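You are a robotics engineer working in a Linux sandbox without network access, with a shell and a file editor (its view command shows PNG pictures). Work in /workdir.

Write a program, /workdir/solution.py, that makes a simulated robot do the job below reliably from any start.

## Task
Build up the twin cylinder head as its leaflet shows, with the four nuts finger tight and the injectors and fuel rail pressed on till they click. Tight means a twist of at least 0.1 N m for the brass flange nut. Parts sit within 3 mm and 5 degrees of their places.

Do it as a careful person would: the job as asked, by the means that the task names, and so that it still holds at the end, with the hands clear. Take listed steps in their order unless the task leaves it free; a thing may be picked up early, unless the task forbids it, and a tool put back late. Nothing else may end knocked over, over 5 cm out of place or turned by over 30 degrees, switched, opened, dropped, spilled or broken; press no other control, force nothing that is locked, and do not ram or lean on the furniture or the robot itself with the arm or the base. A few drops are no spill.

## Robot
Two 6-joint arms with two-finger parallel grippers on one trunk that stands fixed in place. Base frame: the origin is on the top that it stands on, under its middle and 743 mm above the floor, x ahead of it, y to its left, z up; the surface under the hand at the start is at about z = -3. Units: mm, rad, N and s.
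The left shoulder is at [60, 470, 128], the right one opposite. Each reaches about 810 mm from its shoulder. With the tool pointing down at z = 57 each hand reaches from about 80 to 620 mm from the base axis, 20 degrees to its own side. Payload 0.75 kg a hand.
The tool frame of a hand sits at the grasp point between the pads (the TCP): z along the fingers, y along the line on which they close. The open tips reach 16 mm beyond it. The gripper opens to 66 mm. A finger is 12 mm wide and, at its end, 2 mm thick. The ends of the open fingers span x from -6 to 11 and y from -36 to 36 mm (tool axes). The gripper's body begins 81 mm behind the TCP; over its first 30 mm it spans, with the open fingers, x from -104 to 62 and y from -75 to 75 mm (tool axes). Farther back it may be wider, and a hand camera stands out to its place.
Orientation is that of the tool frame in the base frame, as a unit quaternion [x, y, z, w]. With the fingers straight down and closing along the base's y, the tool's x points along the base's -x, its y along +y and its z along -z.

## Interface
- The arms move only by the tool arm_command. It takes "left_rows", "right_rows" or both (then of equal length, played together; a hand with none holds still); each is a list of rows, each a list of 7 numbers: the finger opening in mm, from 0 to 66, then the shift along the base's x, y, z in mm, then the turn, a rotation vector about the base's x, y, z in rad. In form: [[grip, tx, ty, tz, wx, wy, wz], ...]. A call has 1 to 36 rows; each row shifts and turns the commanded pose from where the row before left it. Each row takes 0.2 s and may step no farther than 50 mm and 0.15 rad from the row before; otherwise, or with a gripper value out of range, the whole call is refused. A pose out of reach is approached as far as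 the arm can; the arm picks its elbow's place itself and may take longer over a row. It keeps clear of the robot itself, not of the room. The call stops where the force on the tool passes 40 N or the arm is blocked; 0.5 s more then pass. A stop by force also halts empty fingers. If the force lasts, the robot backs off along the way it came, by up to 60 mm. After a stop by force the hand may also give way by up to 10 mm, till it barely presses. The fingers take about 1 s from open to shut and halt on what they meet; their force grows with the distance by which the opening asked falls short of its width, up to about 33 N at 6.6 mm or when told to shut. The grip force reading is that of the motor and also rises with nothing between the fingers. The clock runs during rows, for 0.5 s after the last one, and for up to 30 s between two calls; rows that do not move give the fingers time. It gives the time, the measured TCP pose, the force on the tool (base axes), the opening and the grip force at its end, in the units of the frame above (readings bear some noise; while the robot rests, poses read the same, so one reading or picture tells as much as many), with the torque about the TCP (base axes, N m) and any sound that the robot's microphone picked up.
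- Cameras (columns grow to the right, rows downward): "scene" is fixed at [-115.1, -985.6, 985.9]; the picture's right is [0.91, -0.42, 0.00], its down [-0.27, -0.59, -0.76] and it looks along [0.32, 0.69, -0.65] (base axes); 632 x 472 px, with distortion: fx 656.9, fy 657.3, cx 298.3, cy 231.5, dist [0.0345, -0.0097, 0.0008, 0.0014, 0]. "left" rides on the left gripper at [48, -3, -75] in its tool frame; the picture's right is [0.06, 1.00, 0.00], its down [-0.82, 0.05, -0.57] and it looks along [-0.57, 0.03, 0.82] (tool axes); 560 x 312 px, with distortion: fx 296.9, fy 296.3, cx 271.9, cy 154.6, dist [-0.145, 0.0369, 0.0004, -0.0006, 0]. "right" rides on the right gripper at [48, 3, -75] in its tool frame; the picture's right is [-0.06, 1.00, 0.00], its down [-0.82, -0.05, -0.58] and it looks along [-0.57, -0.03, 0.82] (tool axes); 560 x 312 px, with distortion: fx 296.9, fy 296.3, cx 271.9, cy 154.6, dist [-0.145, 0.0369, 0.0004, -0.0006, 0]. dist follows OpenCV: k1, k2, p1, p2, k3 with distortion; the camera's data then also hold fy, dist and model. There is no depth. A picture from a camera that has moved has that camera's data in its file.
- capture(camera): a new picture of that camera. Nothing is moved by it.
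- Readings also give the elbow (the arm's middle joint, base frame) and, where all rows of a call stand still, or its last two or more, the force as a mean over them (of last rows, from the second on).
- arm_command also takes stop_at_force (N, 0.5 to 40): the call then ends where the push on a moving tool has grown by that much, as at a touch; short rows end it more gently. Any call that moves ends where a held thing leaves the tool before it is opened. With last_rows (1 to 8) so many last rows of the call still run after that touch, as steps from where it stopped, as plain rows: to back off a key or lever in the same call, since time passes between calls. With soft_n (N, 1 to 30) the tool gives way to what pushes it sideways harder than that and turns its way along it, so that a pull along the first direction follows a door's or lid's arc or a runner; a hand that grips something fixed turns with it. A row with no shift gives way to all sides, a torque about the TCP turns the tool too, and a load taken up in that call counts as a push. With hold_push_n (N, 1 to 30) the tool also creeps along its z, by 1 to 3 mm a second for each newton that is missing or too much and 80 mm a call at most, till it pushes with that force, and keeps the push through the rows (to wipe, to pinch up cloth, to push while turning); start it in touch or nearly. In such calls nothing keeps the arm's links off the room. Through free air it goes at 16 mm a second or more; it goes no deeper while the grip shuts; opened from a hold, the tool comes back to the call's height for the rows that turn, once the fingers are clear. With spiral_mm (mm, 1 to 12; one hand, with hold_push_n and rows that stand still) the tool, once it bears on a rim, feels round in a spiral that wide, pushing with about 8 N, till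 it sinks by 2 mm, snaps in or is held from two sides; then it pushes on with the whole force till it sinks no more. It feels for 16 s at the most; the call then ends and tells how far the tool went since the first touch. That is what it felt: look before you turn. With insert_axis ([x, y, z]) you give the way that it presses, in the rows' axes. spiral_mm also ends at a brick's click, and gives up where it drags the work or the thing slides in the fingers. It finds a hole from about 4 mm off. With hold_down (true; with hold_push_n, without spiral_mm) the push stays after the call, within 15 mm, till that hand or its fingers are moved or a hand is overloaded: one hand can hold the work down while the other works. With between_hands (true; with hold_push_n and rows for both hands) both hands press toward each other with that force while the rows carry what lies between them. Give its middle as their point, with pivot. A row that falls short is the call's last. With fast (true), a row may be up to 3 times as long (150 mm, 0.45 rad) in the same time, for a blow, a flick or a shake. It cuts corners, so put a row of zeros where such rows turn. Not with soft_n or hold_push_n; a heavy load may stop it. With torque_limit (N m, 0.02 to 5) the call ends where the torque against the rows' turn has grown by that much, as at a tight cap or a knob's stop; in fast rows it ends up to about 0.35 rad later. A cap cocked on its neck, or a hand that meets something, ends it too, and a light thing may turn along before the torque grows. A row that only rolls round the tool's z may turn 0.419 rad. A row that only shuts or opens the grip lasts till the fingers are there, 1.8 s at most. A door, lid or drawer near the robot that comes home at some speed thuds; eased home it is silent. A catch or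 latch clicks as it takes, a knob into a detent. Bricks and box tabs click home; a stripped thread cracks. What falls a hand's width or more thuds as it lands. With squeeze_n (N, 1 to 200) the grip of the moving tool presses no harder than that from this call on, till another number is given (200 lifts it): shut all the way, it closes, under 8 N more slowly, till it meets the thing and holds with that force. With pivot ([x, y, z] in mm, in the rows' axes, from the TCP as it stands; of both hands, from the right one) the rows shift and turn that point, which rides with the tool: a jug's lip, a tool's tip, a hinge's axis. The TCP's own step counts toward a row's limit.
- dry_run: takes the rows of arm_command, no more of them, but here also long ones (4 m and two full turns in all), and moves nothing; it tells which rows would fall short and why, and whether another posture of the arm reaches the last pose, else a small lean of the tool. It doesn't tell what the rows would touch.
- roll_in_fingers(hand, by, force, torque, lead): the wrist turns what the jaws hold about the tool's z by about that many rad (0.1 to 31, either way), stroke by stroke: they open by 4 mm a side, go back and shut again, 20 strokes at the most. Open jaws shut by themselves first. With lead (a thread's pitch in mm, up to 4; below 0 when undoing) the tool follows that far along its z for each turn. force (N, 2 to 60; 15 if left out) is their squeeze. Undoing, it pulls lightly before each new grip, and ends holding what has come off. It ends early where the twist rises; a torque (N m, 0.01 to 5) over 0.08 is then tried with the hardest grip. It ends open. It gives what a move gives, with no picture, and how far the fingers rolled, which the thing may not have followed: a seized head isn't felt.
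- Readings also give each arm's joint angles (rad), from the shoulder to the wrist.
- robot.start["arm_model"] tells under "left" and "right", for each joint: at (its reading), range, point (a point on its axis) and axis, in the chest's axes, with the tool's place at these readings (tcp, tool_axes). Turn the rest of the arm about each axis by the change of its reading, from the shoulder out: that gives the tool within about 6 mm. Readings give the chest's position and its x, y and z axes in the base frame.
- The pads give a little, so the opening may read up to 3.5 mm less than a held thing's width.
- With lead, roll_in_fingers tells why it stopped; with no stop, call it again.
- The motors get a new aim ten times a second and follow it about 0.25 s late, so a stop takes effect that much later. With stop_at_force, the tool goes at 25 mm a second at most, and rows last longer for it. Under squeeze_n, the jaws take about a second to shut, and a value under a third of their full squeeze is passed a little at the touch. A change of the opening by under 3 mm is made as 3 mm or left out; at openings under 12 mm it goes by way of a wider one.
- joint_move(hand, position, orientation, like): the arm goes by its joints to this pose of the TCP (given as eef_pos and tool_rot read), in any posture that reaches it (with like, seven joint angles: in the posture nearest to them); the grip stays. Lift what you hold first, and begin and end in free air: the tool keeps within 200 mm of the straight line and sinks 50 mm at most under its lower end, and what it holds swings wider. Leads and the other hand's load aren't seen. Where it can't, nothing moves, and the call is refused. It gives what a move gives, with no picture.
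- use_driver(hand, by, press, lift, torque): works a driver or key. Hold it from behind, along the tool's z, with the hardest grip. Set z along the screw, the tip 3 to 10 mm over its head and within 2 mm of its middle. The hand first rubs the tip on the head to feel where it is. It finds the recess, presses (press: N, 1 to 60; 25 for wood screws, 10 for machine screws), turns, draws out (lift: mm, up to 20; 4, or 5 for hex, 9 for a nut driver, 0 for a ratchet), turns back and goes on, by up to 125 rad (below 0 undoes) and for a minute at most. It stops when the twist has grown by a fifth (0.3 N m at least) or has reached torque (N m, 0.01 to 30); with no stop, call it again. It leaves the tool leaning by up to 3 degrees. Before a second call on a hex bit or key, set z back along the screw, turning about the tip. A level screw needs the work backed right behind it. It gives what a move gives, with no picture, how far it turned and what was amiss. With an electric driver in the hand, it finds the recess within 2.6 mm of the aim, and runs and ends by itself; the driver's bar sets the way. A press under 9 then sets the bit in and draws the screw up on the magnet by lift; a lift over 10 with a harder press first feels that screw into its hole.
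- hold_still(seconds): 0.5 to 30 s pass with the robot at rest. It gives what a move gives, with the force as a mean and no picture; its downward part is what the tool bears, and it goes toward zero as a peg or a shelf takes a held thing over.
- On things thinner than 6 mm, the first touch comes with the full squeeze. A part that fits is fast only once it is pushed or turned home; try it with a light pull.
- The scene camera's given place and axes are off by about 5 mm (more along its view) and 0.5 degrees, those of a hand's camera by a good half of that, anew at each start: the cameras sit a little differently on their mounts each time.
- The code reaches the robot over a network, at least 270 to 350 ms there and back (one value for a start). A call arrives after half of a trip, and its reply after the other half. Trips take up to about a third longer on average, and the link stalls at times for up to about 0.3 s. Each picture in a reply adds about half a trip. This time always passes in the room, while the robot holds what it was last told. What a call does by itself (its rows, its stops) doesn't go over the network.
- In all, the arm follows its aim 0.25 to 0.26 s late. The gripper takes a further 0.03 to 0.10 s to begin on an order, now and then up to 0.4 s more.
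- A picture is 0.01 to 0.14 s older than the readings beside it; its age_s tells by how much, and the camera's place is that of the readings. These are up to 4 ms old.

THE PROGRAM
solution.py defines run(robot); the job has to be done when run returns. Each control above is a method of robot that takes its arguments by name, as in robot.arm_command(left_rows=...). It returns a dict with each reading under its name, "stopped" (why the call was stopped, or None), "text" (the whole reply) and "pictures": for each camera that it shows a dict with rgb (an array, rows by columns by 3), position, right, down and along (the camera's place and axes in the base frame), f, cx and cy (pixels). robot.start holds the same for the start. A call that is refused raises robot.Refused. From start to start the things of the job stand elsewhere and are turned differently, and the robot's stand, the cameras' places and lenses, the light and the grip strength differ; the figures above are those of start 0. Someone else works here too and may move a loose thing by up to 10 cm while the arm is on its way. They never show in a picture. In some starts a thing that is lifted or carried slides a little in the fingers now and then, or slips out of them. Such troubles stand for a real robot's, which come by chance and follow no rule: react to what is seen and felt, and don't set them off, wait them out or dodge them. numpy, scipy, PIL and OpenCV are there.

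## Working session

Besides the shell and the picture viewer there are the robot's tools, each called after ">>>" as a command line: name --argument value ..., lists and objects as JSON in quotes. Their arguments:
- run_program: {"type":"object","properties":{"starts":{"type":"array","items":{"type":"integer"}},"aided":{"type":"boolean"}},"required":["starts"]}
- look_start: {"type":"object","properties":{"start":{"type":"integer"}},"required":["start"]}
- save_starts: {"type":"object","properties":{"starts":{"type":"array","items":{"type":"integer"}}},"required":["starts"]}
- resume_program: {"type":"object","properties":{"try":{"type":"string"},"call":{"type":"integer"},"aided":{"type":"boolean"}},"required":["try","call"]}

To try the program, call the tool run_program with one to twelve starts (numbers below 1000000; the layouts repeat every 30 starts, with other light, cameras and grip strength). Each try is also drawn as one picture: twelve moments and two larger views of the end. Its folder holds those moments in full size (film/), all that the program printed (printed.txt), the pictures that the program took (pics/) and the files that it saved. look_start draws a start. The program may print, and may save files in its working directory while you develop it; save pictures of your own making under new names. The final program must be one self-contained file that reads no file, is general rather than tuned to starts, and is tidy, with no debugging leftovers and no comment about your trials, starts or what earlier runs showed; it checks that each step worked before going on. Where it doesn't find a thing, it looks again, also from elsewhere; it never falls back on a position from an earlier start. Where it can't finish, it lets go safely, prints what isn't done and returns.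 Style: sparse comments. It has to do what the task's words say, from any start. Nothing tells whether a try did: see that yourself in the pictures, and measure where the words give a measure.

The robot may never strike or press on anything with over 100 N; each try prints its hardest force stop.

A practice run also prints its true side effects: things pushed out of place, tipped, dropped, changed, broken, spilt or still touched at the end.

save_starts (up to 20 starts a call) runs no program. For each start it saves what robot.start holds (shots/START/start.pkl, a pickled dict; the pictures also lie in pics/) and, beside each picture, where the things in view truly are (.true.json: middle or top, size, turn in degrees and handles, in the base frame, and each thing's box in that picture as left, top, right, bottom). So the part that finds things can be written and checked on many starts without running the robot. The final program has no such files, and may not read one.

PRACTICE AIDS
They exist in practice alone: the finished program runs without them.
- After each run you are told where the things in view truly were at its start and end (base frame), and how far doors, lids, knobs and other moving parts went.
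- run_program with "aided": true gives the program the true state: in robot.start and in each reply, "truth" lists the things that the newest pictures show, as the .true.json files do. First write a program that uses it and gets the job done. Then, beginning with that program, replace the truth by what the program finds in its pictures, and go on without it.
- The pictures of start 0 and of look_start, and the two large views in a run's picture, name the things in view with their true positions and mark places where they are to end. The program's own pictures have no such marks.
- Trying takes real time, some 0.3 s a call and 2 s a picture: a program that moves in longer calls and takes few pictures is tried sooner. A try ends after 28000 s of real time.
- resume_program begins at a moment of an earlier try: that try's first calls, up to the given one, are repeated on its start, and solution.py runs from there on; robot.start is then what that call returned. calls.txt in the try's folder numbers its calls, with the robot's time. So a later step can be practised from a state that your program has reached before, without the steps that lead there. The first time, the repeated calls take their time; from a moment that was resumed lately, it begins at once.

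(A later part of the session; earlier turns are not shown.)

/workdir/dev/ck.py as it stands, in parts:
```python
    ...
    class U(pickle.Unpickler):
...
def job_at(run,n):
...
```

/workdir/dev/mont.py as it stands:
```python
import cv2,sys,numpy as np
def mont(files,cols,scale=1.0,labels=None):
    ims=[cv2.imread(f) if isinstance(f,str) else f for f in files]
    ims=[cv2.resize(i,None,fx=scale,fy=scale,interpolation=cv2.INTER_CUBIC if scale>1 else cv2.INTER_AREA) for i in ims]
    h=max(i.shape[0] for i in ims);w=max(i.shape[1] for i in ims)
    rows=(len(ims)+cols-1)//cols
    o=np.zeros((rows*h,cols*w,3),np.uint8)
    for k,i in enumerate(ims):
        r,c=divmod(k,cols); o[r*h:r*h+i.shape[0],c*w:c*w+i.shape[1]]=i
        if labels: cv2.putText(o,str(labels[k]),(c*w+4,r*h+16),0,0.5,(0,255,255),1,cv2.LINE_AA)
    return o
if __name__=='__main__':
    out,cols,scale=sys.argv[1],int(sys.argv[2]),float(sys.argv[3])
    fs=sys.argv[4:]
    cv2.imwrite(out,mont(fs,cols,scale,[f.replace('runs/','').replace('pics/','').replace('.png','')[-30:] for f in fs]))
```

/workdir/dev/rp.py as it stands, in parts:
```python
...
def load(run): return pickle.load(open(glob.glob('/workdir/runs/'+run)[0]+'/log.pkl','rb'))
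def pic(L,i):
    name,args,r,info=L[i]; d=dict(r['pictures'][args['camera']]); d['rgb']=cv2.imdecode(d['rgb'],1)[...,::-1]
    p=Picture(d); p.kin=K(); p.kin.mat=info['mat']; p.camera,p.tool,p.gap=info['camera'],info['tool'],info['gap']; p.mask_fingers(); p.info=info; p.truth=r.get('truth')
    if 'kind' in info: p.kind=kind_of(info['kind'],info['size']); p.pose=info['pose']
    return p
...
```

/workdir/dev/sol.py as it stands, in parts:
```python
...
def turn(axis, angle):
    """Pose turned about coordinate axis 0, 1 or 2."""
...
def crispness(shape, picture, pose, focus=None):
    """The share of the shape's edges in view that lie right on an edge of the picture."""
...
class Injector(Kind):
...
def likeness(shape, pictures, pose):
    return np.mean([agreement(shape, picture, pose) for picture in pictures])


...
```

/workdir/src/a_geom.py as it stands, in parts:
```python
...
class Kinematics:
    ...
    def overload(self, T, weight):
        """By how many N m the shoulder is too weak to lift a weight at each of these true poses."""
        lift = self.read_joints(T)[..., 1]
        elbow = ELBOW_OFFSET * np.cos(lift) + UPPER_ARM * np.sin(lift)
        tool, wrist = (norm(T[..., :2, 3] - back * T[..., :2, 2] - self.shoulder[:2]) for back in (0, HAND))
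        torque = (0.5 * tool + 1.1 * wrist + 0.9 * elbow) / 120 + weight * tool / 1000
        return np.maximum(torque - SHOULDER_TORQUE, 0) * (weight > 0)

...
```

```bash
cd /workdir; ls runs | tail -7; python3 dev/sm.py 042 | cut -c1-3000
```

```text
041_start159
042_start160
042_start161
042_start163
042_start164
042_start165
042_start166
042_start160 [343.7 -110.9 69.9 6.6 93.4] pics 27 missing [0, 0, 0, 0, 0, 0]
 80 tap: R0g0 92! DROP 13  m.21/z-2/r0(180) [100 inspect : gone] e.68/0(180) seek0 R0g0 ~ m.41/z4/r1(None) | 137 tap: R5g2 ~ m.36/z0/r1(None) | 164 tap: L8g0s R0g0 m.45/z1/r0(None) | 207 tap: L8g0s R0g0 m.47/z1/r1(None) | 249 cam: L8g41s 263! DROP 15  e.44/24() seek0 L8g43s e.51/10() R1g41 325! DROP 34  e.51/156(157) seek0 R21g4s e.44/143(142) R13g21s e.38/49(52) R2g32 m.56/z-1/r9(7) [419 inspect : it doesn't sit right] R3g40 435!   6 (right ) held thing left tool [435 pick : it slipped out of the fingers] m.45/z5/r29(35) [444 inspect : it doesn't sit right] R4g40 ~ 465F m.50/z-0/r7(8) [484 inspect : it doesn't sit right] R5g41 m.51/z-1/r1(2) | 518 cap: R5g10 533! DROP 36  e.70/90(90) seek0 L6g24 m.53/z-1/r1(0) | 576 cap: R106g97s e.68/90(90) R106g77s e.85/0(0) R0g20 m.60/z-0/r1(0) | 648 nut: R0g0 662! DROP 11  e.69/0(0) seek0 R0g0 692! DROP 1  e.71/0(0) seek0 R0g0 | 733 nut: R1g0 R3g0 | 763 nut: R9g2s [765 spot : gone] e.57/0(0) seek0 R3g0 | 807 nut: R12g7s R11g4s 823! DROP 14  e.63/91(92) seek0 R22g6s e.64/0(0) R0g0 | 890 inj: R12g132s 904! DROP 40  m.08/z14/r7(90) [912 inspect : gone] e.51/90(90) seek0 R13g132s R1g2 snap m.45/z1/r1(0) | 981 inj: R15g85s ~ R1g2 snap m.46/z1/r0(0) | 1028 fue: R6g76 ~ m.70/z2/r0(0) snap m.83/z1/r0(0) end 1068 t2480 r2309
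042_start161 [353.5 -126.7 73.0 3.3 103.1] pics 28 missing [0, 0, 0, 0, 0, 0]
 82 tap: R1g2 [84 spot : gone] e.87/0(0) seek0 R5g2 m.47/z1/r1(0) | 132 tap: R3g5 m.33/z1/r1(0) | 159 tap: L4g4 ~ m.45/z1/r1(0) | 186 tap: L7g0s R0g0 217! DROP 7  e.85/0(0) seek0 R0g0 m.53/z1/r1(0) | 259 cam: L9g38s 277! DROP 20  e.41/5(5) seek0 R0g40 m.47/z-1/r2(1) | 330 cap: R0g20 m.57/z-0/r1(0) | 357 cap: R7g12 m.57/z-1/r1(0) | 381 nut: R0g0 | 405 nut: R0g0 | 442 nut: R1g0 | 468 nut: R6g0 R4g0 482! DROP 5  e.84/0(0) seek0 R6g0 | 523 inj: R12g134s R0g2 R1g2 562! DROP 42  m.02/z9/r6(90) [570 inspect : gone] e.53/90(90) seek0 R12g131s R0g3 R1g3 snap m.68/z1/r0(0) | 634 inj: R35g134s R0g3 R1g3 673! DROP 20  m.07/z17/r8(30) [681 inspect : gone] e.63/30(30) seek0 R11g132s R0g3 snap m.70/z1/r2(0) | 746 fue: R4g79 759! DROP 37  e.81/14(15) seek0 R1g86 m.71/z2/r0(0) snap m.80/z2/r0(0) end 813 t1825 r1650
042_start163 [326.3 -152.9 66.2 -0.4 92.6] pics 24 missing [0, 0, 0, 0, 0, 0]
 80 tap: R0g0 m.60/z2/r0(0) | 107 tap: R0g0 m.58/z2/r0(0) | 135 tap: R0g1 150! DROP 4  e.08/42(far) e.03/85(far) e.34/90(far) seek0 L7g0s 190! DROP 5  e.70/0(0) seek0 R1g3 m.50/z1/r1(0) | 230 tap: L145g13s [233 spot : gone] e.76/0(0) seek0 L10g0s e.77/0(0) R3g0 m.48/z1/r1(0) | 300 cam: L13g45s R3g36 339! DROP 12  e.49/51(52) seek0 L10g31s 371! DROP 11  e.44/45(43) seek0 L10g31s e.54/43(43) R3g31 m.53/z-1/r4(5) [447 inspect : it doesn't sit right] R3g40 m.51/z-1/r0(0) | 480 cap: R1g20 m.56/z-0/r1(0) | 505 cap: R1g20 m.55/z-1/r1(0) | 531 nut: R0g0 547! DROP 7  | 556 nut: R0g0 570! DROP 7  e.67/0(0) seek0 R0g0 | 612 nut: R0g0 629! DROP 12  e.70/0(0) seek0 R0g0 | 677 nut: R2g1 | 700 inj: R17g139s ~ R3g2 R3g4 736! DROP 27  m.07/z11/r8(90) [744 inspect : gone] e.56/90(90) seek0 R14g126s ~ R3g2 R17g18s ~ R3g2 snap m.53/z1/r3(0) |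 827 inj: R23g115s 839! DROP 9  e.69/91(90) seek0 R66g306s R286g296s 868!   3 (right ) force on tool passed its limit at 40 [868 pick : not get round it] R288g297s R68g306s R288g297s R68g306s R288g297s R70g306s R288g297s R68g306s R288g297s R68g306s R288g297s R68g306s R288g297s R59g307s R288g297s R68g306s R288g297s R68g306s R288g297s R68g306s R288g297s R68g306s R288g297s R68g306s R288g297s R68g306s R288g297s R68g306s R288g297s R68g306s R288g297s R68g306s R288g297s R70g306s R288g297s R70g306s R288g297s [994 install : injector: not ] 994! GAVEUP injector fingers didnt get round it | 994 fue: R5g76 1007! DROP 9  e.73/97(97) seek0 R5g76 ~ m.78/z2/r0(0) snap m.75/z2/r0(0) end 1065 t2782 r2377
042_start164 [336.2 -128.4 75.3 1.7 96.2] pics 26 missing [0, 0, 0, 0, 0, 0]
 80 tap: R0g0 96! DROP 30  e.76/2(0) seek0 R6g2 130! DROP 37  m.23/z8/r10(50) [138 inspect : it doesn't sit right] R34g7s [140 spot : gone] e.45/56(50) seek0 R20g0s [159 spot : gone] e.56/89(far) seek0 R12g0s e.80/0(0) R5g0 259!   6 (right ) force on tool passed its limit at 46 ~ ~ 262F ~ ~ 270F [272 lower : it wouldn't go into its place] e.82/0(0) R8g0 296! DROP 15  e.51/39(40) seek0 R18g9s e.85/0(0) R8g0 360! DROP 12  e.78/0(0) seek0 R8g0 m.55/z2/r0(0) | 400 tap: L7g0s R0g0 ~ m.46/z11/r10(11) [445 inspect : it doesn't sit right] R10g0s 461! DROP 7  e.72/180(180) seek0 L10g0s R3g0 ~ m.39/z9/r1(7) [528 inspect : it doesn't sit right] R12g0s 544! DROP 8  e.58/91(90) seek0 R27g11s e.47/90(90) R16g9s 598! DROP 20  e.59/85(90) seek0 R18g9s e.77/180(180) R29g12s 649! DROP 11  e.67/180(180) seek0 R28g12s [669 spot : gone] e.59/180(180) seek0 R32g12s e.54/91(90) R20g6s [709 spot : gone] e.49/83(90) seek0 R21g9s R21g6s [731 spot : gone] e.46/90(90) seek0 R26g9s e.71/0(0) R13g0 ~ m.38/z9/r10(8) [797 inspect : it doesn't sit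 right] R23g0s e.85/0(0) R15g0 m.50/z2/r1(0) | 845 tap: R31g14s [848 spot : gone] e.70/180(180) seek0 R31g12s e.49/90(90) R15g6s [895 spot : gone] e.50/84(90) seek0 R16g6s [914 spot : gone] e.49/90(90) seek0 R21g9s e.69/0(0) R8g0 m.47/z3/r0(0) | 979 tap: L180g11s L179g11s 985!   5 (left ) force on tool passed its limit at 51  [985 pick : the arm was blocked] L186g11s 992!   5 (left ) force on tool passed its limit at 49  [992 pick : the arm was blocked] L189g10s [998 spot : gone] e.61/93(90) seek0 R32g12s e.53/94(90) R24g8s [1052 spot : gone] e.50/90(0) seek0 R181g11s [1072 spot : gone] e.49/91(far) seek0 L180g11s [1133 spot : gone] e.55/90(90) seek0 R26g9s e.72/0(0) R15g0 ~ m.37/z0/r0(0) | 1212 cam: L12g49s 1233! DROP 13  e.47/10(9) seek0 R6g36 m.53/z-0/r1(1) | 1279 cap: R0g20 m.55/z1/r0(0) | 1305 cap: R0g20 m.61/z-0/r0(0) | 1328 nut: R0g0 1344! DROP 55  e.69/1(0) seek0 R0g0 1379! DROP 65  | 1388 nut: R1g0 | 1413 nut: R4g0 R1g0 1428! DROP 12  e.67/1(0) seek0 R0g0 | 1469 nut: R10g5s e.77/0(0) R0g0 | 1512 inj: R15g134s ~ R3g2 1549! DROP 58  m.07/z14/r6(90) [1557 inspect : gone] e.45/90(90) seek0 R19g136s ~ R3g2 snap m.57/z2/r2(0) | 1621 inj: R17g85s 1635! DROP 13  e.51/90(90) seek0 R31g52s ~ R1g2 snap m.53/z2/r2(0) | 1704 fue: R5g78 1716! DROP 10  e.60/180(180) seek0 R27g21s e.77/180(180) R26g20s e.71/180(180) R26g164s e.74/180(180) R26g20s e.72/180(180) R26g20s e.73/180(180) R26g20s e.68/180(180) R26g20s e.76/180(180) R26g20s e.72/180(180) R26g164s e.76/180(180) R26g164s e.73/180() R26g20s e.72/180(180) R26g20s e.75/180() R26g20s 2001! DROP 0  e.73/180(180) seek0 R26g20s e.78/180() R26g20s e.72/180() R26g20s e.72/180(180) R26g20s e.74/180() R26g20s e.73/180(180) R26g20s e.69/180(180) R26g20s e.76/180() R26g20s e.69/180(180) R26g20s e.72/180(180) R26g20s 2223! DROP 31  e.68/180(180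) seek0 R26g20s e.78/180(180) R26g20s e.72/180() R26g20s e.75/180(180) R26g20s e.75/180() R26g164s e.74/180() R26g20s e.71/180() R26g20s e.73/180(180) R26g164s
042_start165 [357.6 -138.2 72.5 4.1 99.1] pics 27 missing [0, 0, 0, 0, 0, 0]
 82 tap: R0g0 m.46/z0/r0(0) | 104 tap: R2g2 m.37/z1/r0(0) | 128 tap: L7g4 141! DROP 20  e.71/0(0) seek0 L7g4 173! DROP 9  e.85/0(0) seek0 L7g4 m.46/z1/r1(0) | 218 tap: R27g3 ~ m.48/z2/r1(0) | 245 cam: L12g36s 262! DROP 18  e.39/6(9) seek0 L8g40s 295!   27 (left ) held thing left tool, heard thud  e.50/13(13) seek0 R6g34 m.57/z-1/r0(1) | 343 cap: R0g20 m.62/z-1/r1(0) | 366 cap: R0g20 m.59/z-1/r1(0) | 393 nut: R0g0 | 417 nut: R2g0 R4g0 433! DROP 35  e.46/101(95) seek0 R9g2s R0g0 483! DROP 9  e.55/1(0) seek0 R0g0 | 524 nut: R10g2s R0g0 | 566 nut: R109g12s 582! DROP 14  e.59/95(95) seek0 R41g12s e.41/101(95) R25g11s e.73/0(0) R0g0 | 663 inj: R12g139s 677! DROP 34  m.05/z9/r7(90) [685 inspect : gone] e.52/90(90) seek0 R12g124s R1g2 snap m.52/z1/r2(0) | 746 inj: R21g140s R12g132s 781! DROP 39  m.23/z-2/r168(90) [789 inspect : gone] e.54/91(90) seek0 R22g212s e.55/90(90) R12g137s ~ R1g3 snap m.58/z1/r1(0) | 872 fue: R11g81 884! DROP 31  e.85/89(90) seek0 R10g78 ~ m.74/z1/r1(0) snap m.83/z1/r1(0) end 940 t2191 r2025
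042_start166 [372.4 44.3 83.6 -1.7 105.3] pics 29 missing [0, 0, 0, 0, 0, 0]
 82 tap: L1g2 95! DROP 25  e.80/0(0) seek0 L1g2 ~ m.57/z2/r1(0) | 136 tap: L0g1 149! DROP 38  e.72/7(0) seek0 L1g1 ~ m.46/z2/r0(0) | 193 tap: L3g5 ~ m.50/z2/r1(0) | 217 tap: L8g0s e.77/0(0) L0g0 ~ m.44/z2/r0(0) | 260 cam: L1g38 275! DROP 20  e.58/144(142) seek0 L91g7s 308!   5 (left ) force on tool passed its limit at 40  [308 travel : the arm was blocked] e.58/144(142) L95g6s 336!   5 (left ) arm was blocked [336 travel : the arm was blocked] e.20/36(far) [349 recover : gone] e.50/138(137) seek0 L54g8s e.53/144(142) L19g18s e.41/44(48) L7g35 m.52/z-0/r5(5) [437 inspect : it doesn't sit right] L8g38 m.63/z-0/r3(2) | 472 cap: R8g20s L0g20 m.57/z-1/r1(0) | 518 cap: R11g35 m.60/z-1/r1(0) | 545 nut: L0g0 | 569 nut: R7g0s L0g0 | 614 nut: R1g0 637!   5 (right ) held thing left tool [637 press : it slipped out of the fingers] | 645 nut: R10g5s 659! DROP 1  e.24/96(far) e.73/0(0) seek0 R10g2s e.76/0(0) R1g0 718! DROP 54  | 727 inj: L13g137s 743! DROP 15  e.51/90(90) seek0 L14g141s L2g5 snap m.51/z1/r2(0) | 811 inj: R15g133s 824! DROP 35  m.04/z2/r2(0) [832 inspect : gone] e.56/90(90) seek0 R13g133s ~ L1g2 snap m.61/z1/r2(0) | 893 fue: R12g75 907! DROP 68  e.80/80(80) seek0 R14g75 ~ m.73/z2/r0(0) snap m.82/z1/r0(0) end 964 t2404 r2300
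```

```bash
cd /workdir; cat dev/ln.sh; dev/ln.sh 042_start164 660 735 | cut -c1-220; dev/ln.sh 042_start164 975 1140 | cut -c1-220; python3 dev/rp.py 4 300 042_start164 140 159 669 709 731 848 895 914
```

```text
#!/bin/bash
# ln.sh RUN from to : dev.txt by call numbers
awk -F'[][ ]' -v a=$2 -v b=$3 '$2>=a && $2<=b' /workdir/runs/$1/dev.txt | sed -E 's/^\[([0-9]+) t=([0-9]+) r=[0-9]+\]/\1/; s/truth-mine/tm/; s/-?\b0\.0\b/0/g' | cut -c1-170
661  found 0.90@329,-296/-1 0.46@90,12/-0
666  examine 0.67/180 tumbled 0.67/180 [-13.2 -174.2 -68.5] tm [6.6 0.3 1.6] tilt 180 yaw 154.0
666 seek tappet [307.1 -267.9 142.7] missing 0 [328.4 -296.3 9.4] up -1.0
666 plan right cost 28 grip 12 from [328.4 -296.3 9.4] (6.0, 0, 0) stage [193.9 -214.4 13.1]
669 SETBACK in spot : it wasn't where it should be
681  found 0.94@329,-296/-1 0.52@90,13/-0
686  examine 0.59/180 tumbled 0.57/180 [-13.5 -174.2 -68.0] tm [6.9 0.2 1.1] tilt 180 yaw 154.0
686 seek tappet [364.5 -320.6 57.9] missing 0 [328.1 -296.2 9.9] up -1.0
686 plan right cost 32 grip 12 from [328.1 -296.2 9.9] (6.0, 0, 0) stage [193.9 -214.4 13.1]
688  spot 0.39 [0.4 -1.0 0.4] z 0.1 tm [6.5 1.3 0.8] tilt 180 yaw 154.0
690  spot 0.33 [-0.1 -0.7 0.3] z 0.4 tm [6.6 1.9 0.4] tilt 180 yaw 154.0
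694  grasp 0.16 gap -1.3 [-1.7 0 1.1][-0.1 0 0] at [-12.8 -174.9 -53.6] tm [7.2 0.8 0.5] tilt 180 yaw 154.0
698  feel 0.58 gap -1.3 [-1.7 0 1.1][-0.1 0 0] at [-149.6 -84.1 -38.3] tm [7.0 -0.9 1.5] tilt 90 yaw -149.0
707  examine 0.54/91 tumbled 0.54/91 [-142.2 -95.3 -66.3] tm [4.8 -1.9 2.5] tilt 90 yaw -150.0
707 plan right cost 20 grip 6 from [202.2 -224.1 11.5] (6.0, 0, 0) stage [200.0 -225.0 -2.1]
709 SETBACK in spot : it wasn't where it should be
722  found 0.52@201,-228/-0 0.49@90,13/-0
726  examine 0.49/83 tumbled 0.49/97 [-248.5 150.2 -60.4] tm [2.9 3.1 -3.2] tilt 90 yaw -166.0
726 seek tappet [227.9 -276.8 50.1] missing 0 [93.1 8.9 17.2] up 0.1
726 plan right cost 21 grip 9 from [93.1 8.9 17.2] (6.0, 0, 0) stage [100.0 -50.0 -2.1]
729  spot 0.32 [-0.8 -0.9 0.1] z 2.8 tm [3.6 4.0 -3.3] tilt 90 yaw -166.0
729 plan right cost 21 grip 6 from [92.4 8.0 17.3] (6.0, 0, 0) stage [100.0 -50.0 -2.1]
731 SETBACK in spot : it wasn't where it should be
979  misfit 0.47 [0.2 0.3 2.9] [-0.4 0.4 0.1] tm [6.2 0.9 -1.1] tilt 0 yaw -107.0
979 DONE tappet
979 == install tappet [0 58.9 -16.0]
979 plan left cost 180 grip 11 from [449.8 96.1 -11.5] (6.0, 0, 0) stage [439.4 218.9 13.1]
982  spot 0.35 [0.9 -13.0 0] z -24.8 tm [-108.7 -190.1 85.5] tilt 0 yaw -107.0
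982 plan left cost 179 grip 11 from [450.7 83.1 -11.5] (6.0, 0, 0) stage [439.4 218.9 13.1]
984  spot 0.33 [-0.1 -1.8 0] z -24.8 tm [-108.6 -188.4 85.5] tilt 0 yaw -107.0
985   ! {'stopped': 'stopped in row 5 (left hand): the force on the tool passed its limit at 51 N (the readings are from after the stop)'}
985 SETBACK in pick : the arm was blocked
989 plan left cost 186 grip 11 from [450.6 81.4 -11.5] (6.0, 0, 0) stage [439.4 218.9 13.1]
991  spot 0.31 [0.5 0 0] z -24.8 tm [-109.1 -188.4 85.5] tilt 0 yaw -107.0
992   ! {'stopped': 'stopped in row 5 (left hand): the force on the tool passed its limit at 49 N (the readings are from after the stop)'}
992 SETBACK in pick : the arm was blocked
996 plan left cost 189 grip 10 from [451.1 81.4 -11.5] (6.0, 0, 0) stage [439.4 218.9 13.1]
998 SETBACK in spot : it wasn't where it should be
1011  found 
1011  found 
1022  found 0.49@90,13/-0
1026  examine 0.61/93 tumbled 0.61/87 [-251.2 154.4 -62.7] tm [5.6 -0.9 -1.0] tilt 90 yaw -166.0
1026 seek tappet [452.4 104.6 50.5] missing 0 [90.4 12.9 15.0] up -0.1
1026 plan right cost 32 grip 12 from [90.4 12.9 15.0] (6.0, 0, 0) stage [193.9 -214.4 13.1]
1029  spot 0.46 [0.3 -2.7 -0.2] z 1.0 tm [5.4 1.8 -0.8] tilt 90 yaw -166.0
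1031  spot 0.51 [0.4 -0.6 -0.2] z 0.8 tm [5.0 2.4 -0.6] tilt 90 yaw -166.0
1035  grasp 0.34 gap -1.3 [0.2 0 -1.2][0 0 0] at [-247.2 138.4 -62.2] tm [4.3 3.5 -0.8] tilt 90 yaw -166.0
1039  feel 0.43 gap -1.3 [0.2 0 -1.2][0 0 0] at [-152.4 -84.2 -36.9] tm [8.7 -2.8 -0.8] tilt 94 yaw 17.0
1048  examine 0.53/94 tumbled 0.53/86 [-139.8 -96.0 -66.7] tm [5.5 -2.4 2.8] tilt 90 yaw 31.0
1048 plan right cost 24 grip 8 from [204.5 -224.6 11.2] (6.0, 0, 0) stage [200.0 -225.0 -2.1]
1050  spot 0.31 [-4.6 2.2 0.6] z -2.1 tm [10.2 -4.5 2.2] tilt 90 yaw 31.0
1050 plan right cost 24 grip 8 from [199.8 -222.5 11.8] (6.0, 0, 0) stage [200.0 -225.0 -2.1]
1052 SETBACK in spot : it wasn't where it should be
1065  found 0.52@203,-229/-0
1065  found 0.59@203,-227/-0 0.25@327,-194/1
1070  examine 0.50/90 tumbled 0.50/90 [14.6 -69.3 -4.6] tm [-8.2 9.6 3.1] tilt 0 yaw -98.0
1070 seek tappet [224.3 -265.1 56.6] missing 0 [352.2 -194.6 70.9] up 0
1070 plan right cost 181 grip 11 from [352.2 -194.6 70.9] (6.0, 0, 0) stage [400.0 -312.7 13.1]
1072 SETBACK in spot : it wasn't where it should be
1084  found 0.46@203,-229/-0
1084  found 0.44@202,-224/-0 0.14@325,-197/1
1095  found 0.48@203,-229/-0
1095  found 0.55@203,-227/-0 0.33@333,-181/-0 0.25@329,-177/0
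1126  found 0.48@203,-229/-0
1126  found 0.55@203,-227/-0 0.10@43,10/0
1126  found 0.59@450,85/-0 0.54@449,111/-0 0.50@203,-229/-0 0.48@469,-342/-0 0.44@470,-411/0 0.34@432,765/-0
1130  examine 0.49/91 tumbled 0.49/91 [131.5 232.5 -84.7] tm [-114.0 -205.8 80.1] tilt 0 yaw -107.0
1130 seek tappet [339.8 -193.0 137.8] missing 0 [456.0 98.8 -6.1] up 0
1130 plan left cost 180 grip 11 from [456.0 98.8 -6.1] (6.0, 0, 0) stage [439.4 218.9 13.1]
1133 SETBACK in spot : it wasn't where it should be
```

View /workdir/v/a.jpg

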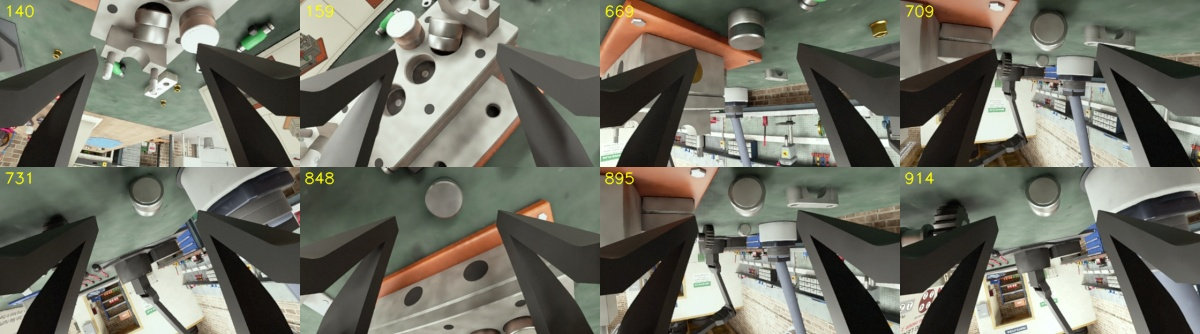

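```bash
cd /workdir; dev/ln.sh 042_start163 850 885 | cut -c1-200; dev/ln.sh 042_start166 290 385 | cut -c1-200; python3 dev/rp.py 4 300 042_start163 859 862 865 867 875 878 881 884; cp v/a.jpg v/b.jpg; python3 dev/rp.py 4 300 042_start166 291 293 296 298 302 305 308 336
```

```text
852  found 0.31@237,-292/0
857  examine 0.69/91 tumbled 0.69/91 [-95.4 -153.2 -73.5] tm [-3.1 5.2 1.9] tilt 90 yaw -69.0
857 seek injector [205.7 -261.7 148.8] missing 0 [237.1 -294.2 -1.9] up 0
857 plan right cost 66 grip 306 from [237.1 -294.2 -1.9] (4, 3.4, 0) stage [415.1 -348.9 -3.3]
859  spot 0.72 [0.1 -0.1 -0.5] z -8.0 tm [-3.1 5.2 2.4] tilt 90 yaw -69.0
861  spot 0.52 [-0.2 0 7.5] z -0.4 tm [-2.9 5.2 -5.1] tilt 90 yaw -69.0
861 plan right cost 286 grip 296 from [236.9 -294.2 5.1] (3, 0, 0) stage [155.7 -128.9 1.4]
863  spot 0.50 [0.2 1.3 -0.6] z -0.9 tm [-3.1 3.9 -4.5] tilt 90 yaw -69.0
865  spot 0.51 [0.4 0 0] z -1.0 tm [-3.5 3.9 -4.5] tilt 90 yaw -69.0
868   ! {'stopped': 'stopped in row 3 (right hand): the force on the tool passed its limit at 40 N (the readings are from after the stop)'}
868 SETBACK in pick : the fingers didn't get round it
872 plan right cost 288 grip 297 from [237.5 -292.9 4.5] (3, 0, 0) stage [350.4 -306.3 1.4]
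874  spot 0.58 [-1.2 -0.9 -7.2] z -8.2 tm [-2.3 4.8 2.7] tilt 90 yaw -69.0
874 plan right cost 68 grip 306 from [236.3 -293.8 -2.7] (4, 3.4, 0) stage [415.1 -348.9 -3.3]
877  spot 0.53 [0.6 -0.5 7.4] z -0.6 tm [-2.9 5.3 -4.7] tilt 90 yaw -69.0
877 plan right cost 288 grip 297 from [236.9 -294.3 4.7] (3, 0, 0) stage [350.4 -306.3 1.4]
880  spot 0.57 [-0.6 0.3 -7.6] z -8.3 tm [-2.3 5.0 2.9] tilt 90 yaw -69.0
880 plan right cost 68 grip 306 from [236.3 -294.0 -2.9] (4, 3.4, 0) stage [415.1 -348.9 -3.3]
883  spot 0.53 [0.5 -0.5 7.5] z -0.8 tm [-2.9 5.5 -4.6] tilt 90 yaw -69.0
883 plan right cost 288 grip 297 from [236.9 -294.5 4.6] (3, 0, 0) stage [350.4 -306.3 1.4]
294  examine 0.58/144 tumbled 0.58/144 [133.5 91.8 -56.6] tm [-13.7 8.2 -1.0] tilt 142 yaw -37.0
294 seek camshaft [350.7 142.7 228.3] missing 0 [515.7 136.8 24.0] up -0.8
294 plan left cost 91 grip 7 from [515.7 136.8 24.0] (6.0, 0, 0) stage [314.1 393.7 21.6]
296  spot 0.53 [-0.1 -0.4 -1.1] z 0.1 tm [-13.6 8.6 0.1] tilt 142 yaw -37.0
298  spot 0.61 [0.1 -0.2 -0.5] z -0.4 tm [-13.7 8.7 0.6] tilt 142 yaw -37.0
305  grasp 0.55 gap 0.4 [1.0 -0.2 1.2][-0.4 -1.0 -0.2] at [143.6 84.4 -58.5] tm [-13.1 8.6 0.2] tilt 142 yaw -37.0
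307  feel 0.59 gap 0.4 [1.0 -0.2 1.2][-0.4 -1.0 -0.2] at [143.8 83.6 -32.1] tm [-13.3 8.5 0.3] tilt 142 yaw -37.0
308   ! {'stopped': 'stopped in row 5 (left hand): the force on the tool passed its limit at 40 N (the readings are from after the stop)'}
308 SETBACK in travel : the arm was blocked
321  examine 0.58/144 tumbled 0.58/147 [134.5 91.3 -56.6] tm [-13.7 8.6 -1.0] tilt 142 yaw -38.0
321 plan left cost 95 grip 6 from [516.7 136.4 24.0] (6.0, 0, 0) stage [106.3 89.1 21.6]
323  spot 0.53 [0.6 0.4 -1.0] z 0 tm [-14.3 8.2 0] tilt 142 yaw -38.0
325  spot 0.50 [-0.3 0.2 -0.7] z -0.5 tm [-14.1 8.1 0.7] tilt 142 yaw -38.0
332  grasp 0.50 gap 0.4 [0.9 0.3 -0.1][0.2 -1.1 0.2] at [144.5 85.0 -58.5] tm [-14.2 7.9 0.1] tilt 142 yaw -38.0
335  feel 0.56 gap 0.4 [0.9 0.3 -0.1][0.2 -1.1 0.2] at [143.1 85.8 -33.0] tm [-13.8 7.9 -0.1] tilt 142 yaw -38.0
336   ! {'stopped': 'stopped in row 5 (left hand): the arm was blocked'}
336 SETBACK in travel : the arm was blocked
349  examine 0.20/36 tumbled 0.19/82 [128.1 96.8 -58.7] tm [-45.2 33.7 4.3] tilt 137 yaw -38.0
349 SETBACK in recover : it wasn't where it should be
357  found 0.43@482,167/-1 0.23@420,221/-1 0.22@415,223/-1 0.20@454,198/1 0.19@538,127/-0 0.18@573,103/-1
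361  examine 0.50/138 tumbled 0.50/138 [98.3 119.6 -54.1] tm [-14.5 8.8 -0.6] tilt 137 yaw -38.0
361 seek camshaft [476.7 172.8 66.3] missing 0 [479.5 167.2 26.6] up -0.7
361 plan left cost 54 grip 8 from [479.5 167.2 26.6] (6.0, 0, 0) stage [106.3 89.1 21.6]
363  spot 0.48 [0.5 0.4 -1.0] z 0.9 tm [-15.0 8.4 0.4] tilt 137 yaw -38.0
365  spot 0.52 [-0.3 0.1 -0.2] z 0.5 tm [-14.7 8.3 0.6] tilt 137 yaw -38.0
369  grasp 0.44 gap 0.4 [-0.4 0.4 -0.3][0.6 0.3 0.1] at [107.4 112.3 -55.6] tm [-14.0 8.0 -0.1] tilt 135 yaw -38.0
372  feel 0.50 gap 0.4 [-0.4 0.4 -0.3][0.6 0.3 0.1] at [106.5 113.5 -30.0] tm [-14.2 7.7 0.2] tilt 134 yaw -37.0
374  feel 0.45 gap 0.4 [-0.4 0.4 -0.3][0.6 0.3 0.1] at [-253.3 35.0 -35.1] tm [-12.6 6.2 0.4] tilt 144 yaw -59.0
384  examine 0.53/144 tumbled 0.56/140 [-260.3 45.4 -58.1] tm [-11.7 6.0 0.6] tilt 142 yaw -59.0
384 plan left cost 19 grip 18 from [99.7 100.0 22.4] (6.0, 0, 0) stage [118.7 210.9 21.5]Traceback (most recent call last):
  File "/workdir/dev/rp.py", line 28, in <module>
    p=pic(L,int(a)); names.append(a+' '+p.info['tag'])
  File "/workdir/dev/rp.py", line 14, in pic
    name,args,r,info=L[i]; d=dict(r['pictures'][args['camera']]); d['rgb']=cv2.imdecode(d['rgb'],1)[...,::-1]
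                                                ~~~~^^^^^^^^^^
KeyError: 'camera'
Traceback (most recent call last):
  File "/workdir/dev/rp.py", line 28, in <module>
    p=pic(L,int(a)); names.append(a+' '+p.info['tag'])
  File "/workdir/dev/rp.py", line 14, in pic
    name,args,r,info=L[i]; d=dict(r['pictures'][args['camera']]); d['rgb']=cv2.imdecode(d['rgb'],1)[...,::-1]
                                                ~~~~^^^^^^^^^^
KeyError: 'camera'
```

View /workdir/v/b.jpg

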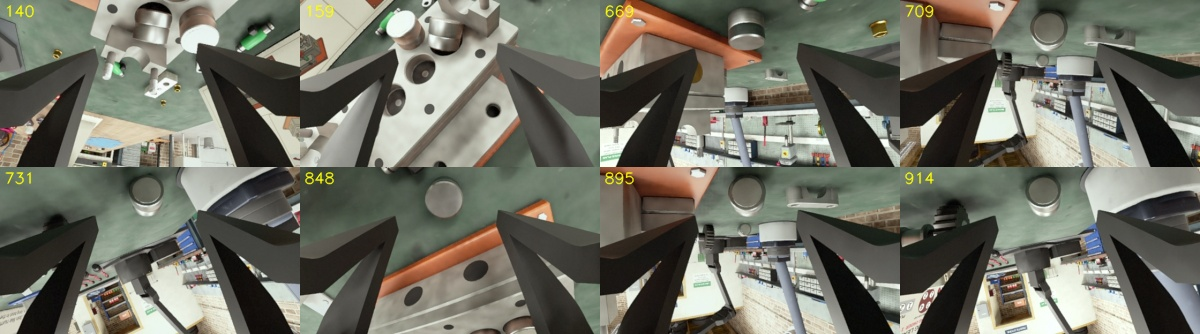

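View /workdir/v/a.jpg

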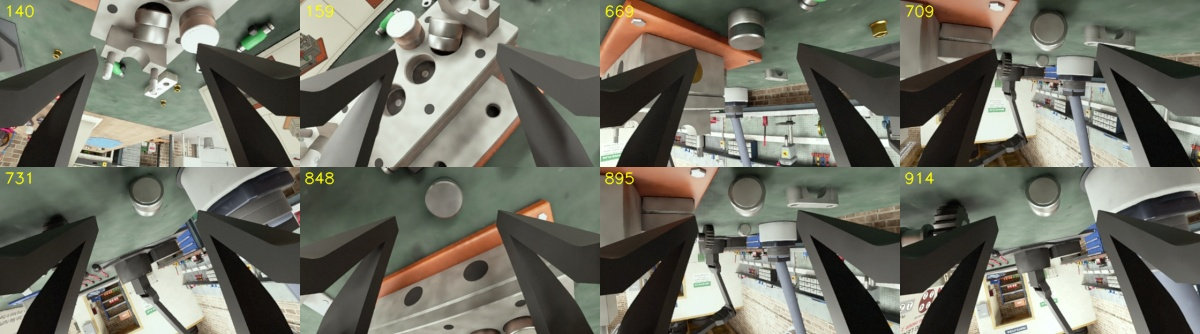

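```bash
cd /workdir; python3 dev/rp.py 4 300 042_start163 857 859 861 863; cp v/a.jpg v/b.jpg; python3 dev/rp.py 4 300 042_start166 294 296 307 323; python3 -c "
import cv2,numpy as np
cv2.imwrite('v/a.jpg',np.vstack([cv2.imread('v/b.jpg'),cv2.imread('v/a.jpg')]))"; cat > /tmp/a.py <<'EOF'
import sys; sys.path.insert(0,'/workdir/dev')
from ck import *
L=load('042_start163') if 'load' in globals() else pickle.load(open('/workdir/runs/042_start163/log.pkl','rb'))
for n in (855,857,859,861,863,874,877): print(n,L[n][0],L[n][2]['right_joint angles'],L[n][2]['right_eef_pos'])
EOF
python3 /tmp/a.py
```

```text
Traceback (most recent call last):
  File "<string>", line 3, in <module>
    cv2.imwrite('v/a.jpg',np.vstack([cv2.imread('v/b.jpg'),cv2.imread('v/a.jpg')]))
                          ~~~~~~~~~^^^^^^^^^^^^^^^^^^^^^^^^^^^^^^^^^^^^^^^^^^^^^^^
ValueError: all the input array dimensions except for the concatenation axis must match exactly, but along dimension 1, the array at index 0 has size 1100 and the array at index 1 has size 1200
Traceback (most recent call last):
  File "/tmp/a.py", line 4, in <module>
    for n in (855,857,859,861,863,874,877): print(n,L[n][0],L[n][2]['right_joint angles'],L[n][2]['right_eef_pos'])
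                                                            ~~~~~~~^^^^^^^^^^^^^^^^^^^^^^
KeyError: 'right_joint angles'
```

View /workdir/v/a.jpg

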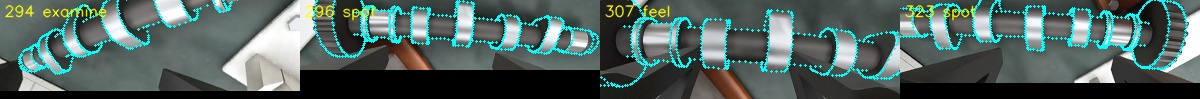

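View /workdir/v/b.jpg

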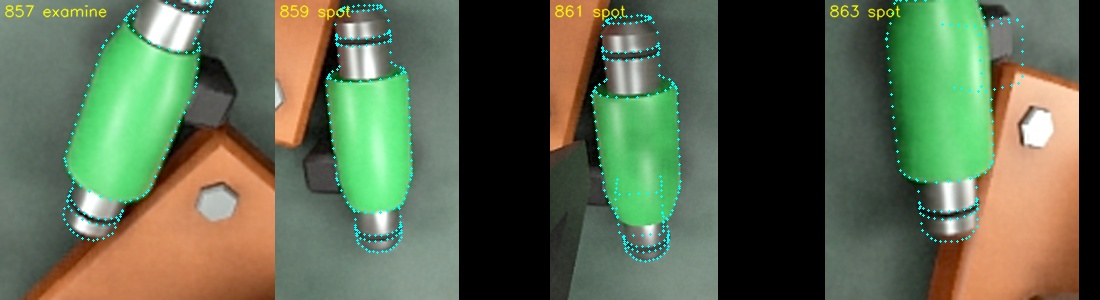

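```bash
cd /workdir; cat > /tmp/a.py <<'EOF'
import sys; sys.path.insert(0,'/workdir/dev')
from ck import *
L=pickle.load(open('/workdir/runs/042_start166/log.pkl','rb'))
for n in (305,306,308,334,336):
    r=L[n][2]
    if 'left_eef_pos' in r: print(n,L[n][0],r['left_joint angles'],r['left_eef_pos'],r['left_force'],len(L[n][1]['left_rows']))
print(np.round(L[308][1]['left_rows'][:8],2))
j=job_at('042_start166',307); print(j.arm.kin.overload(j.arm.pose,j.arm.payload),j.arm.payload,j.arm.pose)
EOF
python3 /tmp/a.py; grep -n "def overload" -A22 src/a_geom.py;  grep -n "def raised" -A16 src/a_geom.py
```

```text
306 arm_command [0.637, 0.796, 0.0, 0.826, -0.012, 1.663, -1.611] [485.1, 158.2, 82.7] [-3.6, 1.9, -10.6] 6
308 arm_command [0.635, 0.763, 0.0, 0.963, -0.021, 1.641, -1.613] [466.9, 175.5, 63.0] [-6.2, 5.3, -3.7] 36
334 arm_command [0.63, 0.813, 0.0, 0.798, -0.035, 1.696, 1.513] [488.8, 165.9, 81.6] [-7.3, 5.1, -9.6] 4
336 arm_command [0.628, 0.784, 0.0, 0.908, -0.04, 1.712, 1.513] [469.2, 182.7, 69.7] [-5.8, 3.6, -0.4] 29
[[  0.    -0.45   0.34  11.36  -0.01  -0.02  -0.  ]
 [  0.    -7.52   5.58   9.41   0.     0.    -0.  ]
 [  0.   -16.28  12.08  17.32   0.     0.    -0.  ]
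 [  0.   -17.8   13.21  15.21   0.     0.    -0.  ]
 [  0.   -19.16  14.22  12.97   0.     0.    -0.  ]
 [  0.   -20.35  15.11  10.63   0.     0.    -0.  ]
 [  0.   -21.37  15.86   8.2    0.     0.    -0.  ]
 [  0.   -11.01   8.17   3.17   0.     0.    -0.  ]]
1.3349666817874422 5.83897453588307 [[  0.62   0.78  -0.1  474.12]
 [  0.78  -0.6    0.14 165.55]
 [  0.05  -0.17  -0.98  59.87]
 [  0.     0.     0.     1.  ]]
171:    def overload(self, T, weight):
172-        """By how many N m the shoulder is too weak to lift a weight at each of these true poses."""
173-        lift = self.read_joints(T)[..., 1]
174-        elbow = ELBOW_OFFSET * np.cos(lift) + UPPER_ARM * np.sin(lift)
175-        tool, wrist = (norm(T[..., :2, 3] - back * T[..., :2, 2] - self.shoulder[:2]) for back in (0, HAND))
176-        torque = (0.5 * tool + 1.1 * wrist + 0.9 * elbow) / 120 + weight * tool / 1000
177-        return np.maximum(torque - SHOULDER_TORQUE, 0) * (weight > 0)
178-
179-    def loads(self, q):
180-        """Each joint's load under gravity, near 1 with the arm stretched out."""
181-        elbow, wrist, tool = self.frames(np.r_[0, q[1:]])
182-        e, w = elbow[0, 3] - self.shoulder[0], wrist[0, 3] - self.shoulder[0]
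183-        g = w + 100 * tool[0, 2]
184-        pull = np.array([-tool[1, 2], tool[0, 2], 0])
185-        return np.array([0, (g + .6 * w + .9 * e) / 900, (g + .6 * w - 1.6 * e) / 480, self.side * wrist[:3, 2] @ pull,
186-                         (wrist @ turn(2, self.side * q[3]))[:3, 1] @ pull, 0])
187-
188-    def true_poses(self, q, twists=False):
189-        """True tool and camera; on request also how the camera moves with each error."""
190-        n, load = len(self.chain), self.loads(q)
191-        true_q = q + self.error[n:n + 6] * (q - JOINT_MID) + self.error[n + 6:] * load
192-        T, ways, origins = np.eye(4), np.zeros((n, 3)), np.zeros((n, 3))
193-        for i, (kind, axis, value, _) in enumerate(self.chain):
220:    def raised(self, q, height, reach):
221-        """The same posture with the tool at least so high and the wrist no farther out than reach."""
222-        _, wrist, tool = self.frames(q)
223-        rise = max(height - tool[2, 3], 0)
224-        x, y, z = wrist[:3, 3] - self.shoulder
225-        inward = max(1 - min(reach, np.sqrt(max(590 ** 2 - (z + rise) ** 2, 0))) / np.hypot(x, y), 0)
226-        change = self.read_joints(shift(-inward * x, -inward * y, rise) @ tool) - q
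227-        q = q + (change + np.pi) % (2 * np.pi) - np.pi
228-        return np.clip(q, JOINT_LOW, joint_high(q))
229-
230-    def jacobian(self, q):
231-        here = self.read_pose(q)
232-        return np.array([between(here, self.read_pose(q + 1e-5 * e)) for e in np.eye(6)]).T / 1e-5
233-
234-
```

```bash
cd /workdir; sed -n 95,196p src/d_shape.py; grep -n "taken(" src/*.py
```

```text
        return points[shown], tones[shown], weights[shown]


def trace(picture, pose, points, steps):
    """Pixels, normals and lengths of edge pieces."""
    uv = picture.project(apply(pose, points))
    along = picture.project(apply(pose, points + 0.1 * steps)) - uv
    longest = 1.2 * picture.focal[0] * norm(steps) / norm(apply(pose, points) - picture.eye)
    return uv, unit(along)[:, ::-1] * [1, -1], np.minimum(10 * norm(along), longest)


def agreement(shape, picture, pose, shifts=np.zeros((1, 3)), slack=1, most=400):
    """How well a picture shows the shape at each shifted pose (0 to 1)."""
    points, steps, worth = shape.seen_edges(picture, pose)
    _, normals, lengths = trace(picture, pose, points, steps)
    ways = np.round(np.arctan2(normals[:, 1], normals[:, 0]) * WAYS / np.pi).astype(int) % WAYS
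    faces, tones, weights = shape.seen_faces(picture, pose)
    maps, shares = evidence(picture, slack), []
    height, width = picture.clear.shape
    for spots, layers, weight in (faces, WAYS + tones, weights), (points, ways, worth * lengths):
        some = np.searchsorted(np.cumsum(weight), (np.arange(most) + 0.5) * weight.sum() / most)
        some, weight = np.unique(some[some < len(spots)], return_counts=True)
        spots = apply(pose, spots[some])
        uv = picture.project(spots)
        slope = np.stack([picture.project(spots + e) - uv for e in np.eye(3)], -1).astype(np.float32)
        u, v = ((uv[:, i, None] + 0.5 + slope[:, i] @ shifts.T).astype(np.int32) for i in (0, 1))
        cells = np.clip(v, 0, height - 1) * width + np.clip(u, 0, width - 1)
        in_view = weight @ picture.clear.ravel()[cells] / most
        shares.append(weight @ maps.ravel()[cells + layers[some, None] * height * width] / 255 / most
                      / np.maximum(in_view, 0.3))
    return shares[1] * (0.25 + 0.75 * shares[0])


def edge_offsets(picture, uv, normals, reach):
    """Distance and contrast of the likeliest edge along each normal."""
    offsets = np.arange(-reach - 1, reach + 1.01, 0.5)
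    at = uv[:, None] + normals[:, None] * offsets[:, None]
    side = (normals[:, ::-1] * [1, -1])[:, None]
    values = sum(sample(picture.smooth, at + s * side) for s in (-1, 0, 1)) / 3
    slope = norm(values[:, 2:] - values[:, :-2]) / (values.mean((1, 2))[:, None] + 40)
    offsets = offsets[1:-1]
    peak = np.pad((slope[:, 1:-1] >= slope[:, :-2]) & (slope[:, 1:-1] > slope[:, 2:]), ((0, 0), (1, 1)))
    peak &= sample(picture.clear, at[:, 1:-1]) > 0.99
    merit = peak * slope / (slope + 0.15) * np.exp(-(offsets / reach) ** 2)
    rows, best = np.arange(len(uv)), np.clip(merit.argmax(1), 1, len(offsets) - 2)
    a, b, c = (slope[rows, best + i] for i in (-1, 0, 1))
    return offsets[best] + 0.25 * np.clip((c - a) / (2 * b - a - c + 1e-9), -1, 1), b * peak[rows, best]


def crispness(shape, picture, pose, focus=None):
    """The share of the shape's edges in view that lie right on an edge of the picture."""
    points, steps, worth = shape.seen_edges(picture, pose)
    uv, normals, lengths = trace(picture, pose, points, steps)
    miss, contrast = edge_offsets(picture, uv, normals, 3)
    weights = (focus(points) if focus else worth) * lengths * sample(picture.clear, uv)
    return weights @ (np.minimum(contrast / 0.12, 1) * np.exp(-miss ** 2 / 2)) / (weights.sum() + 1e-6)


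def leeway(spread, axes=np.eye(3)):
    """Columns of the moves by which a pose may be off: along three axes and about them."""
    return np.kron(np.eye(2), axes) * spread


def edge_equations(shape, picture, pose, reach):
    """For each edge piece: how it moves with the pose, how far it misses its edge in the picture, and its weight."""
    points, steps, worth = shape.seen_edges(picture, pose)
    uv, normals, lengths = trace(picture, pose, points, steps)
    misses, contrast = edge_offsets(picture, uv, normals, reach)
    points = apply(pose, points)
    slope = np.stack([((picture.project(points + 0.01 * e) - uv) * normals).sum(1) for e in np.eye(3)], 1) * 100
    weights = worth * lengths * np.minimum(contrast / 0.15, 1) ** 2
    return np.c_[slope, np.cross(points - apply(pose, shape.middle), slope), misses, weights / (10 + weights.sum() / 20)]


def refine(shape, pictures, pose, freedom, reaches=(5, 4, 3, 2, 2)):
    """Move a pose, within its freedom, till the shape's edges lie on those of the pictures."""
    total = np.zeros(freedom.shape[1])
    for reach in reaches:
        equations = np.vstack([edge_equations(shape, picture, pose, reach) for picture in pictures])
        rows, misses, weights = equations[:, :6] @ freedom, equations[:, 6], equations[:, 7]
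        step = 0 * total
        for width in (0.8 * reach, 0.5 * reach, 0.35 * reach):
            weighted = rows.T * weights / (1 + ((misses - rows @ step) / width) ** 2) ** 2
            step = np.linalg.solve(weighted @ rows + np.eye(len(total)), weighted @ misses - total)
        total += step
        step, middle = freedom @ step, apply(pose, shape.middle)
        pose = shift(*(middle + step[:3])) @ spin(step[3:]) @ shift(*-middle) @ pose
    return pose


def search(shape, pictures, poses, reach, ways, keep=2, rough=1):
    """The likeliest of these poses, each shifted along these ways by up to reach."""
    scale = pictures[0].focal[0] / norm(apply(poses[0], shape.middle) - pictures[0].eye)
    slack = int(rough * np.clip(max(shape.radius / 25, reach / 12) * scale + 0.5, 1, 3))
    pace = 1.2 * slack / scale
    shifts = grid(*[pace * np.arange(-int(reach / pace), int(reach / pace) + 1)] * len(ways)) @ ways
    shifts = shifts[norm(shifts) <= reach]
    scores = np.sum([[agreement(shape, picture, pose, shifts, slack, 120) for pose in poses] for picture in pictures], 0)
    scores *= 1 - 0.05 * (norm(shifts) / reach) ** 2
    return [shift(*shifts[scores[i].argmax()]) @ poses[i] for i in np.argsort(-scores.max(1))[:keep]]


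src/g_room.py:99:    def taken(self, points):
```

```bash
cd /workdir; cat > /tmp/a.py <<'EOF'
import sys,glob; sys.path.insert(0,'/workdir/dev')
from ck import *
for run in sorted(glob.glob('/workdir/runs/042*')):
    L=pickle.load(open(run+'/log.pkl','rb'))
    for n,c in enumerate(L):
        if c and c[3].get('tag')=='examine' and c[3]['kind']=='Injector':
            m=max(i for i in range(n) if L[i][0]=='capture'); P=[pic(L,m),pic(L,n)]; k=Injector(c[3]['size']); T=c[3]['pose']
            poses=[T@turn(2,r) for r in np.arange(36)*np.pi/18]
            me=np.array([sum(crispness(k.shape,p,U,k.on_connector) for p in P) for U in poses])
            li=np.array([likeness(k.shape,P,U) for U in poses])
            b=me.argmax(); b2=(li*(.3+me/2)).argmax(); el=lambda U:round(np.degrees(np.arcsin(U[2,0])))
            print(run[-3:],n,'now',el(T),round(me[0],2),'best',b*10,el(poses[b]),round(me[b],2),'comb',b2*10,el(poses[b2]))
EOF
python3 /tmp/a.py
```

```text
160 925 now 0 0.98 best 350 -10 1.09 comb 340 -20
161 584 now 0 0.74 best 330 30 0.92 comb 330 30
161 695 now -6 0.89 best 310 -26 1.09 comb 310 -26
163 758 now 0 1.01 best 10 -10 1.13 comb 10 -10
163 857 now -89 0.55 best 20 -71 1.18 comb 20 -71
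164 1571 now 0 0.99 best 0 0 0.99 comb 0 0
164 1652 now 0 1.07 best 30 -30 1.37 comb 30 -30
165 699 now 0 1.07 best 0 0 1.07 comb 0 0
165 803 now -10 0.89 best 0 -10 0.89 comb 0 -10
165 826 now 0 0.56 best 320 -40 1.01 comb 320 -40
166 761 now 0 0.61 best 330 -30 1.46 comb 330 -30
166 845 now 0 0.81 best 240 -60 0.88 comb 240 -60
```

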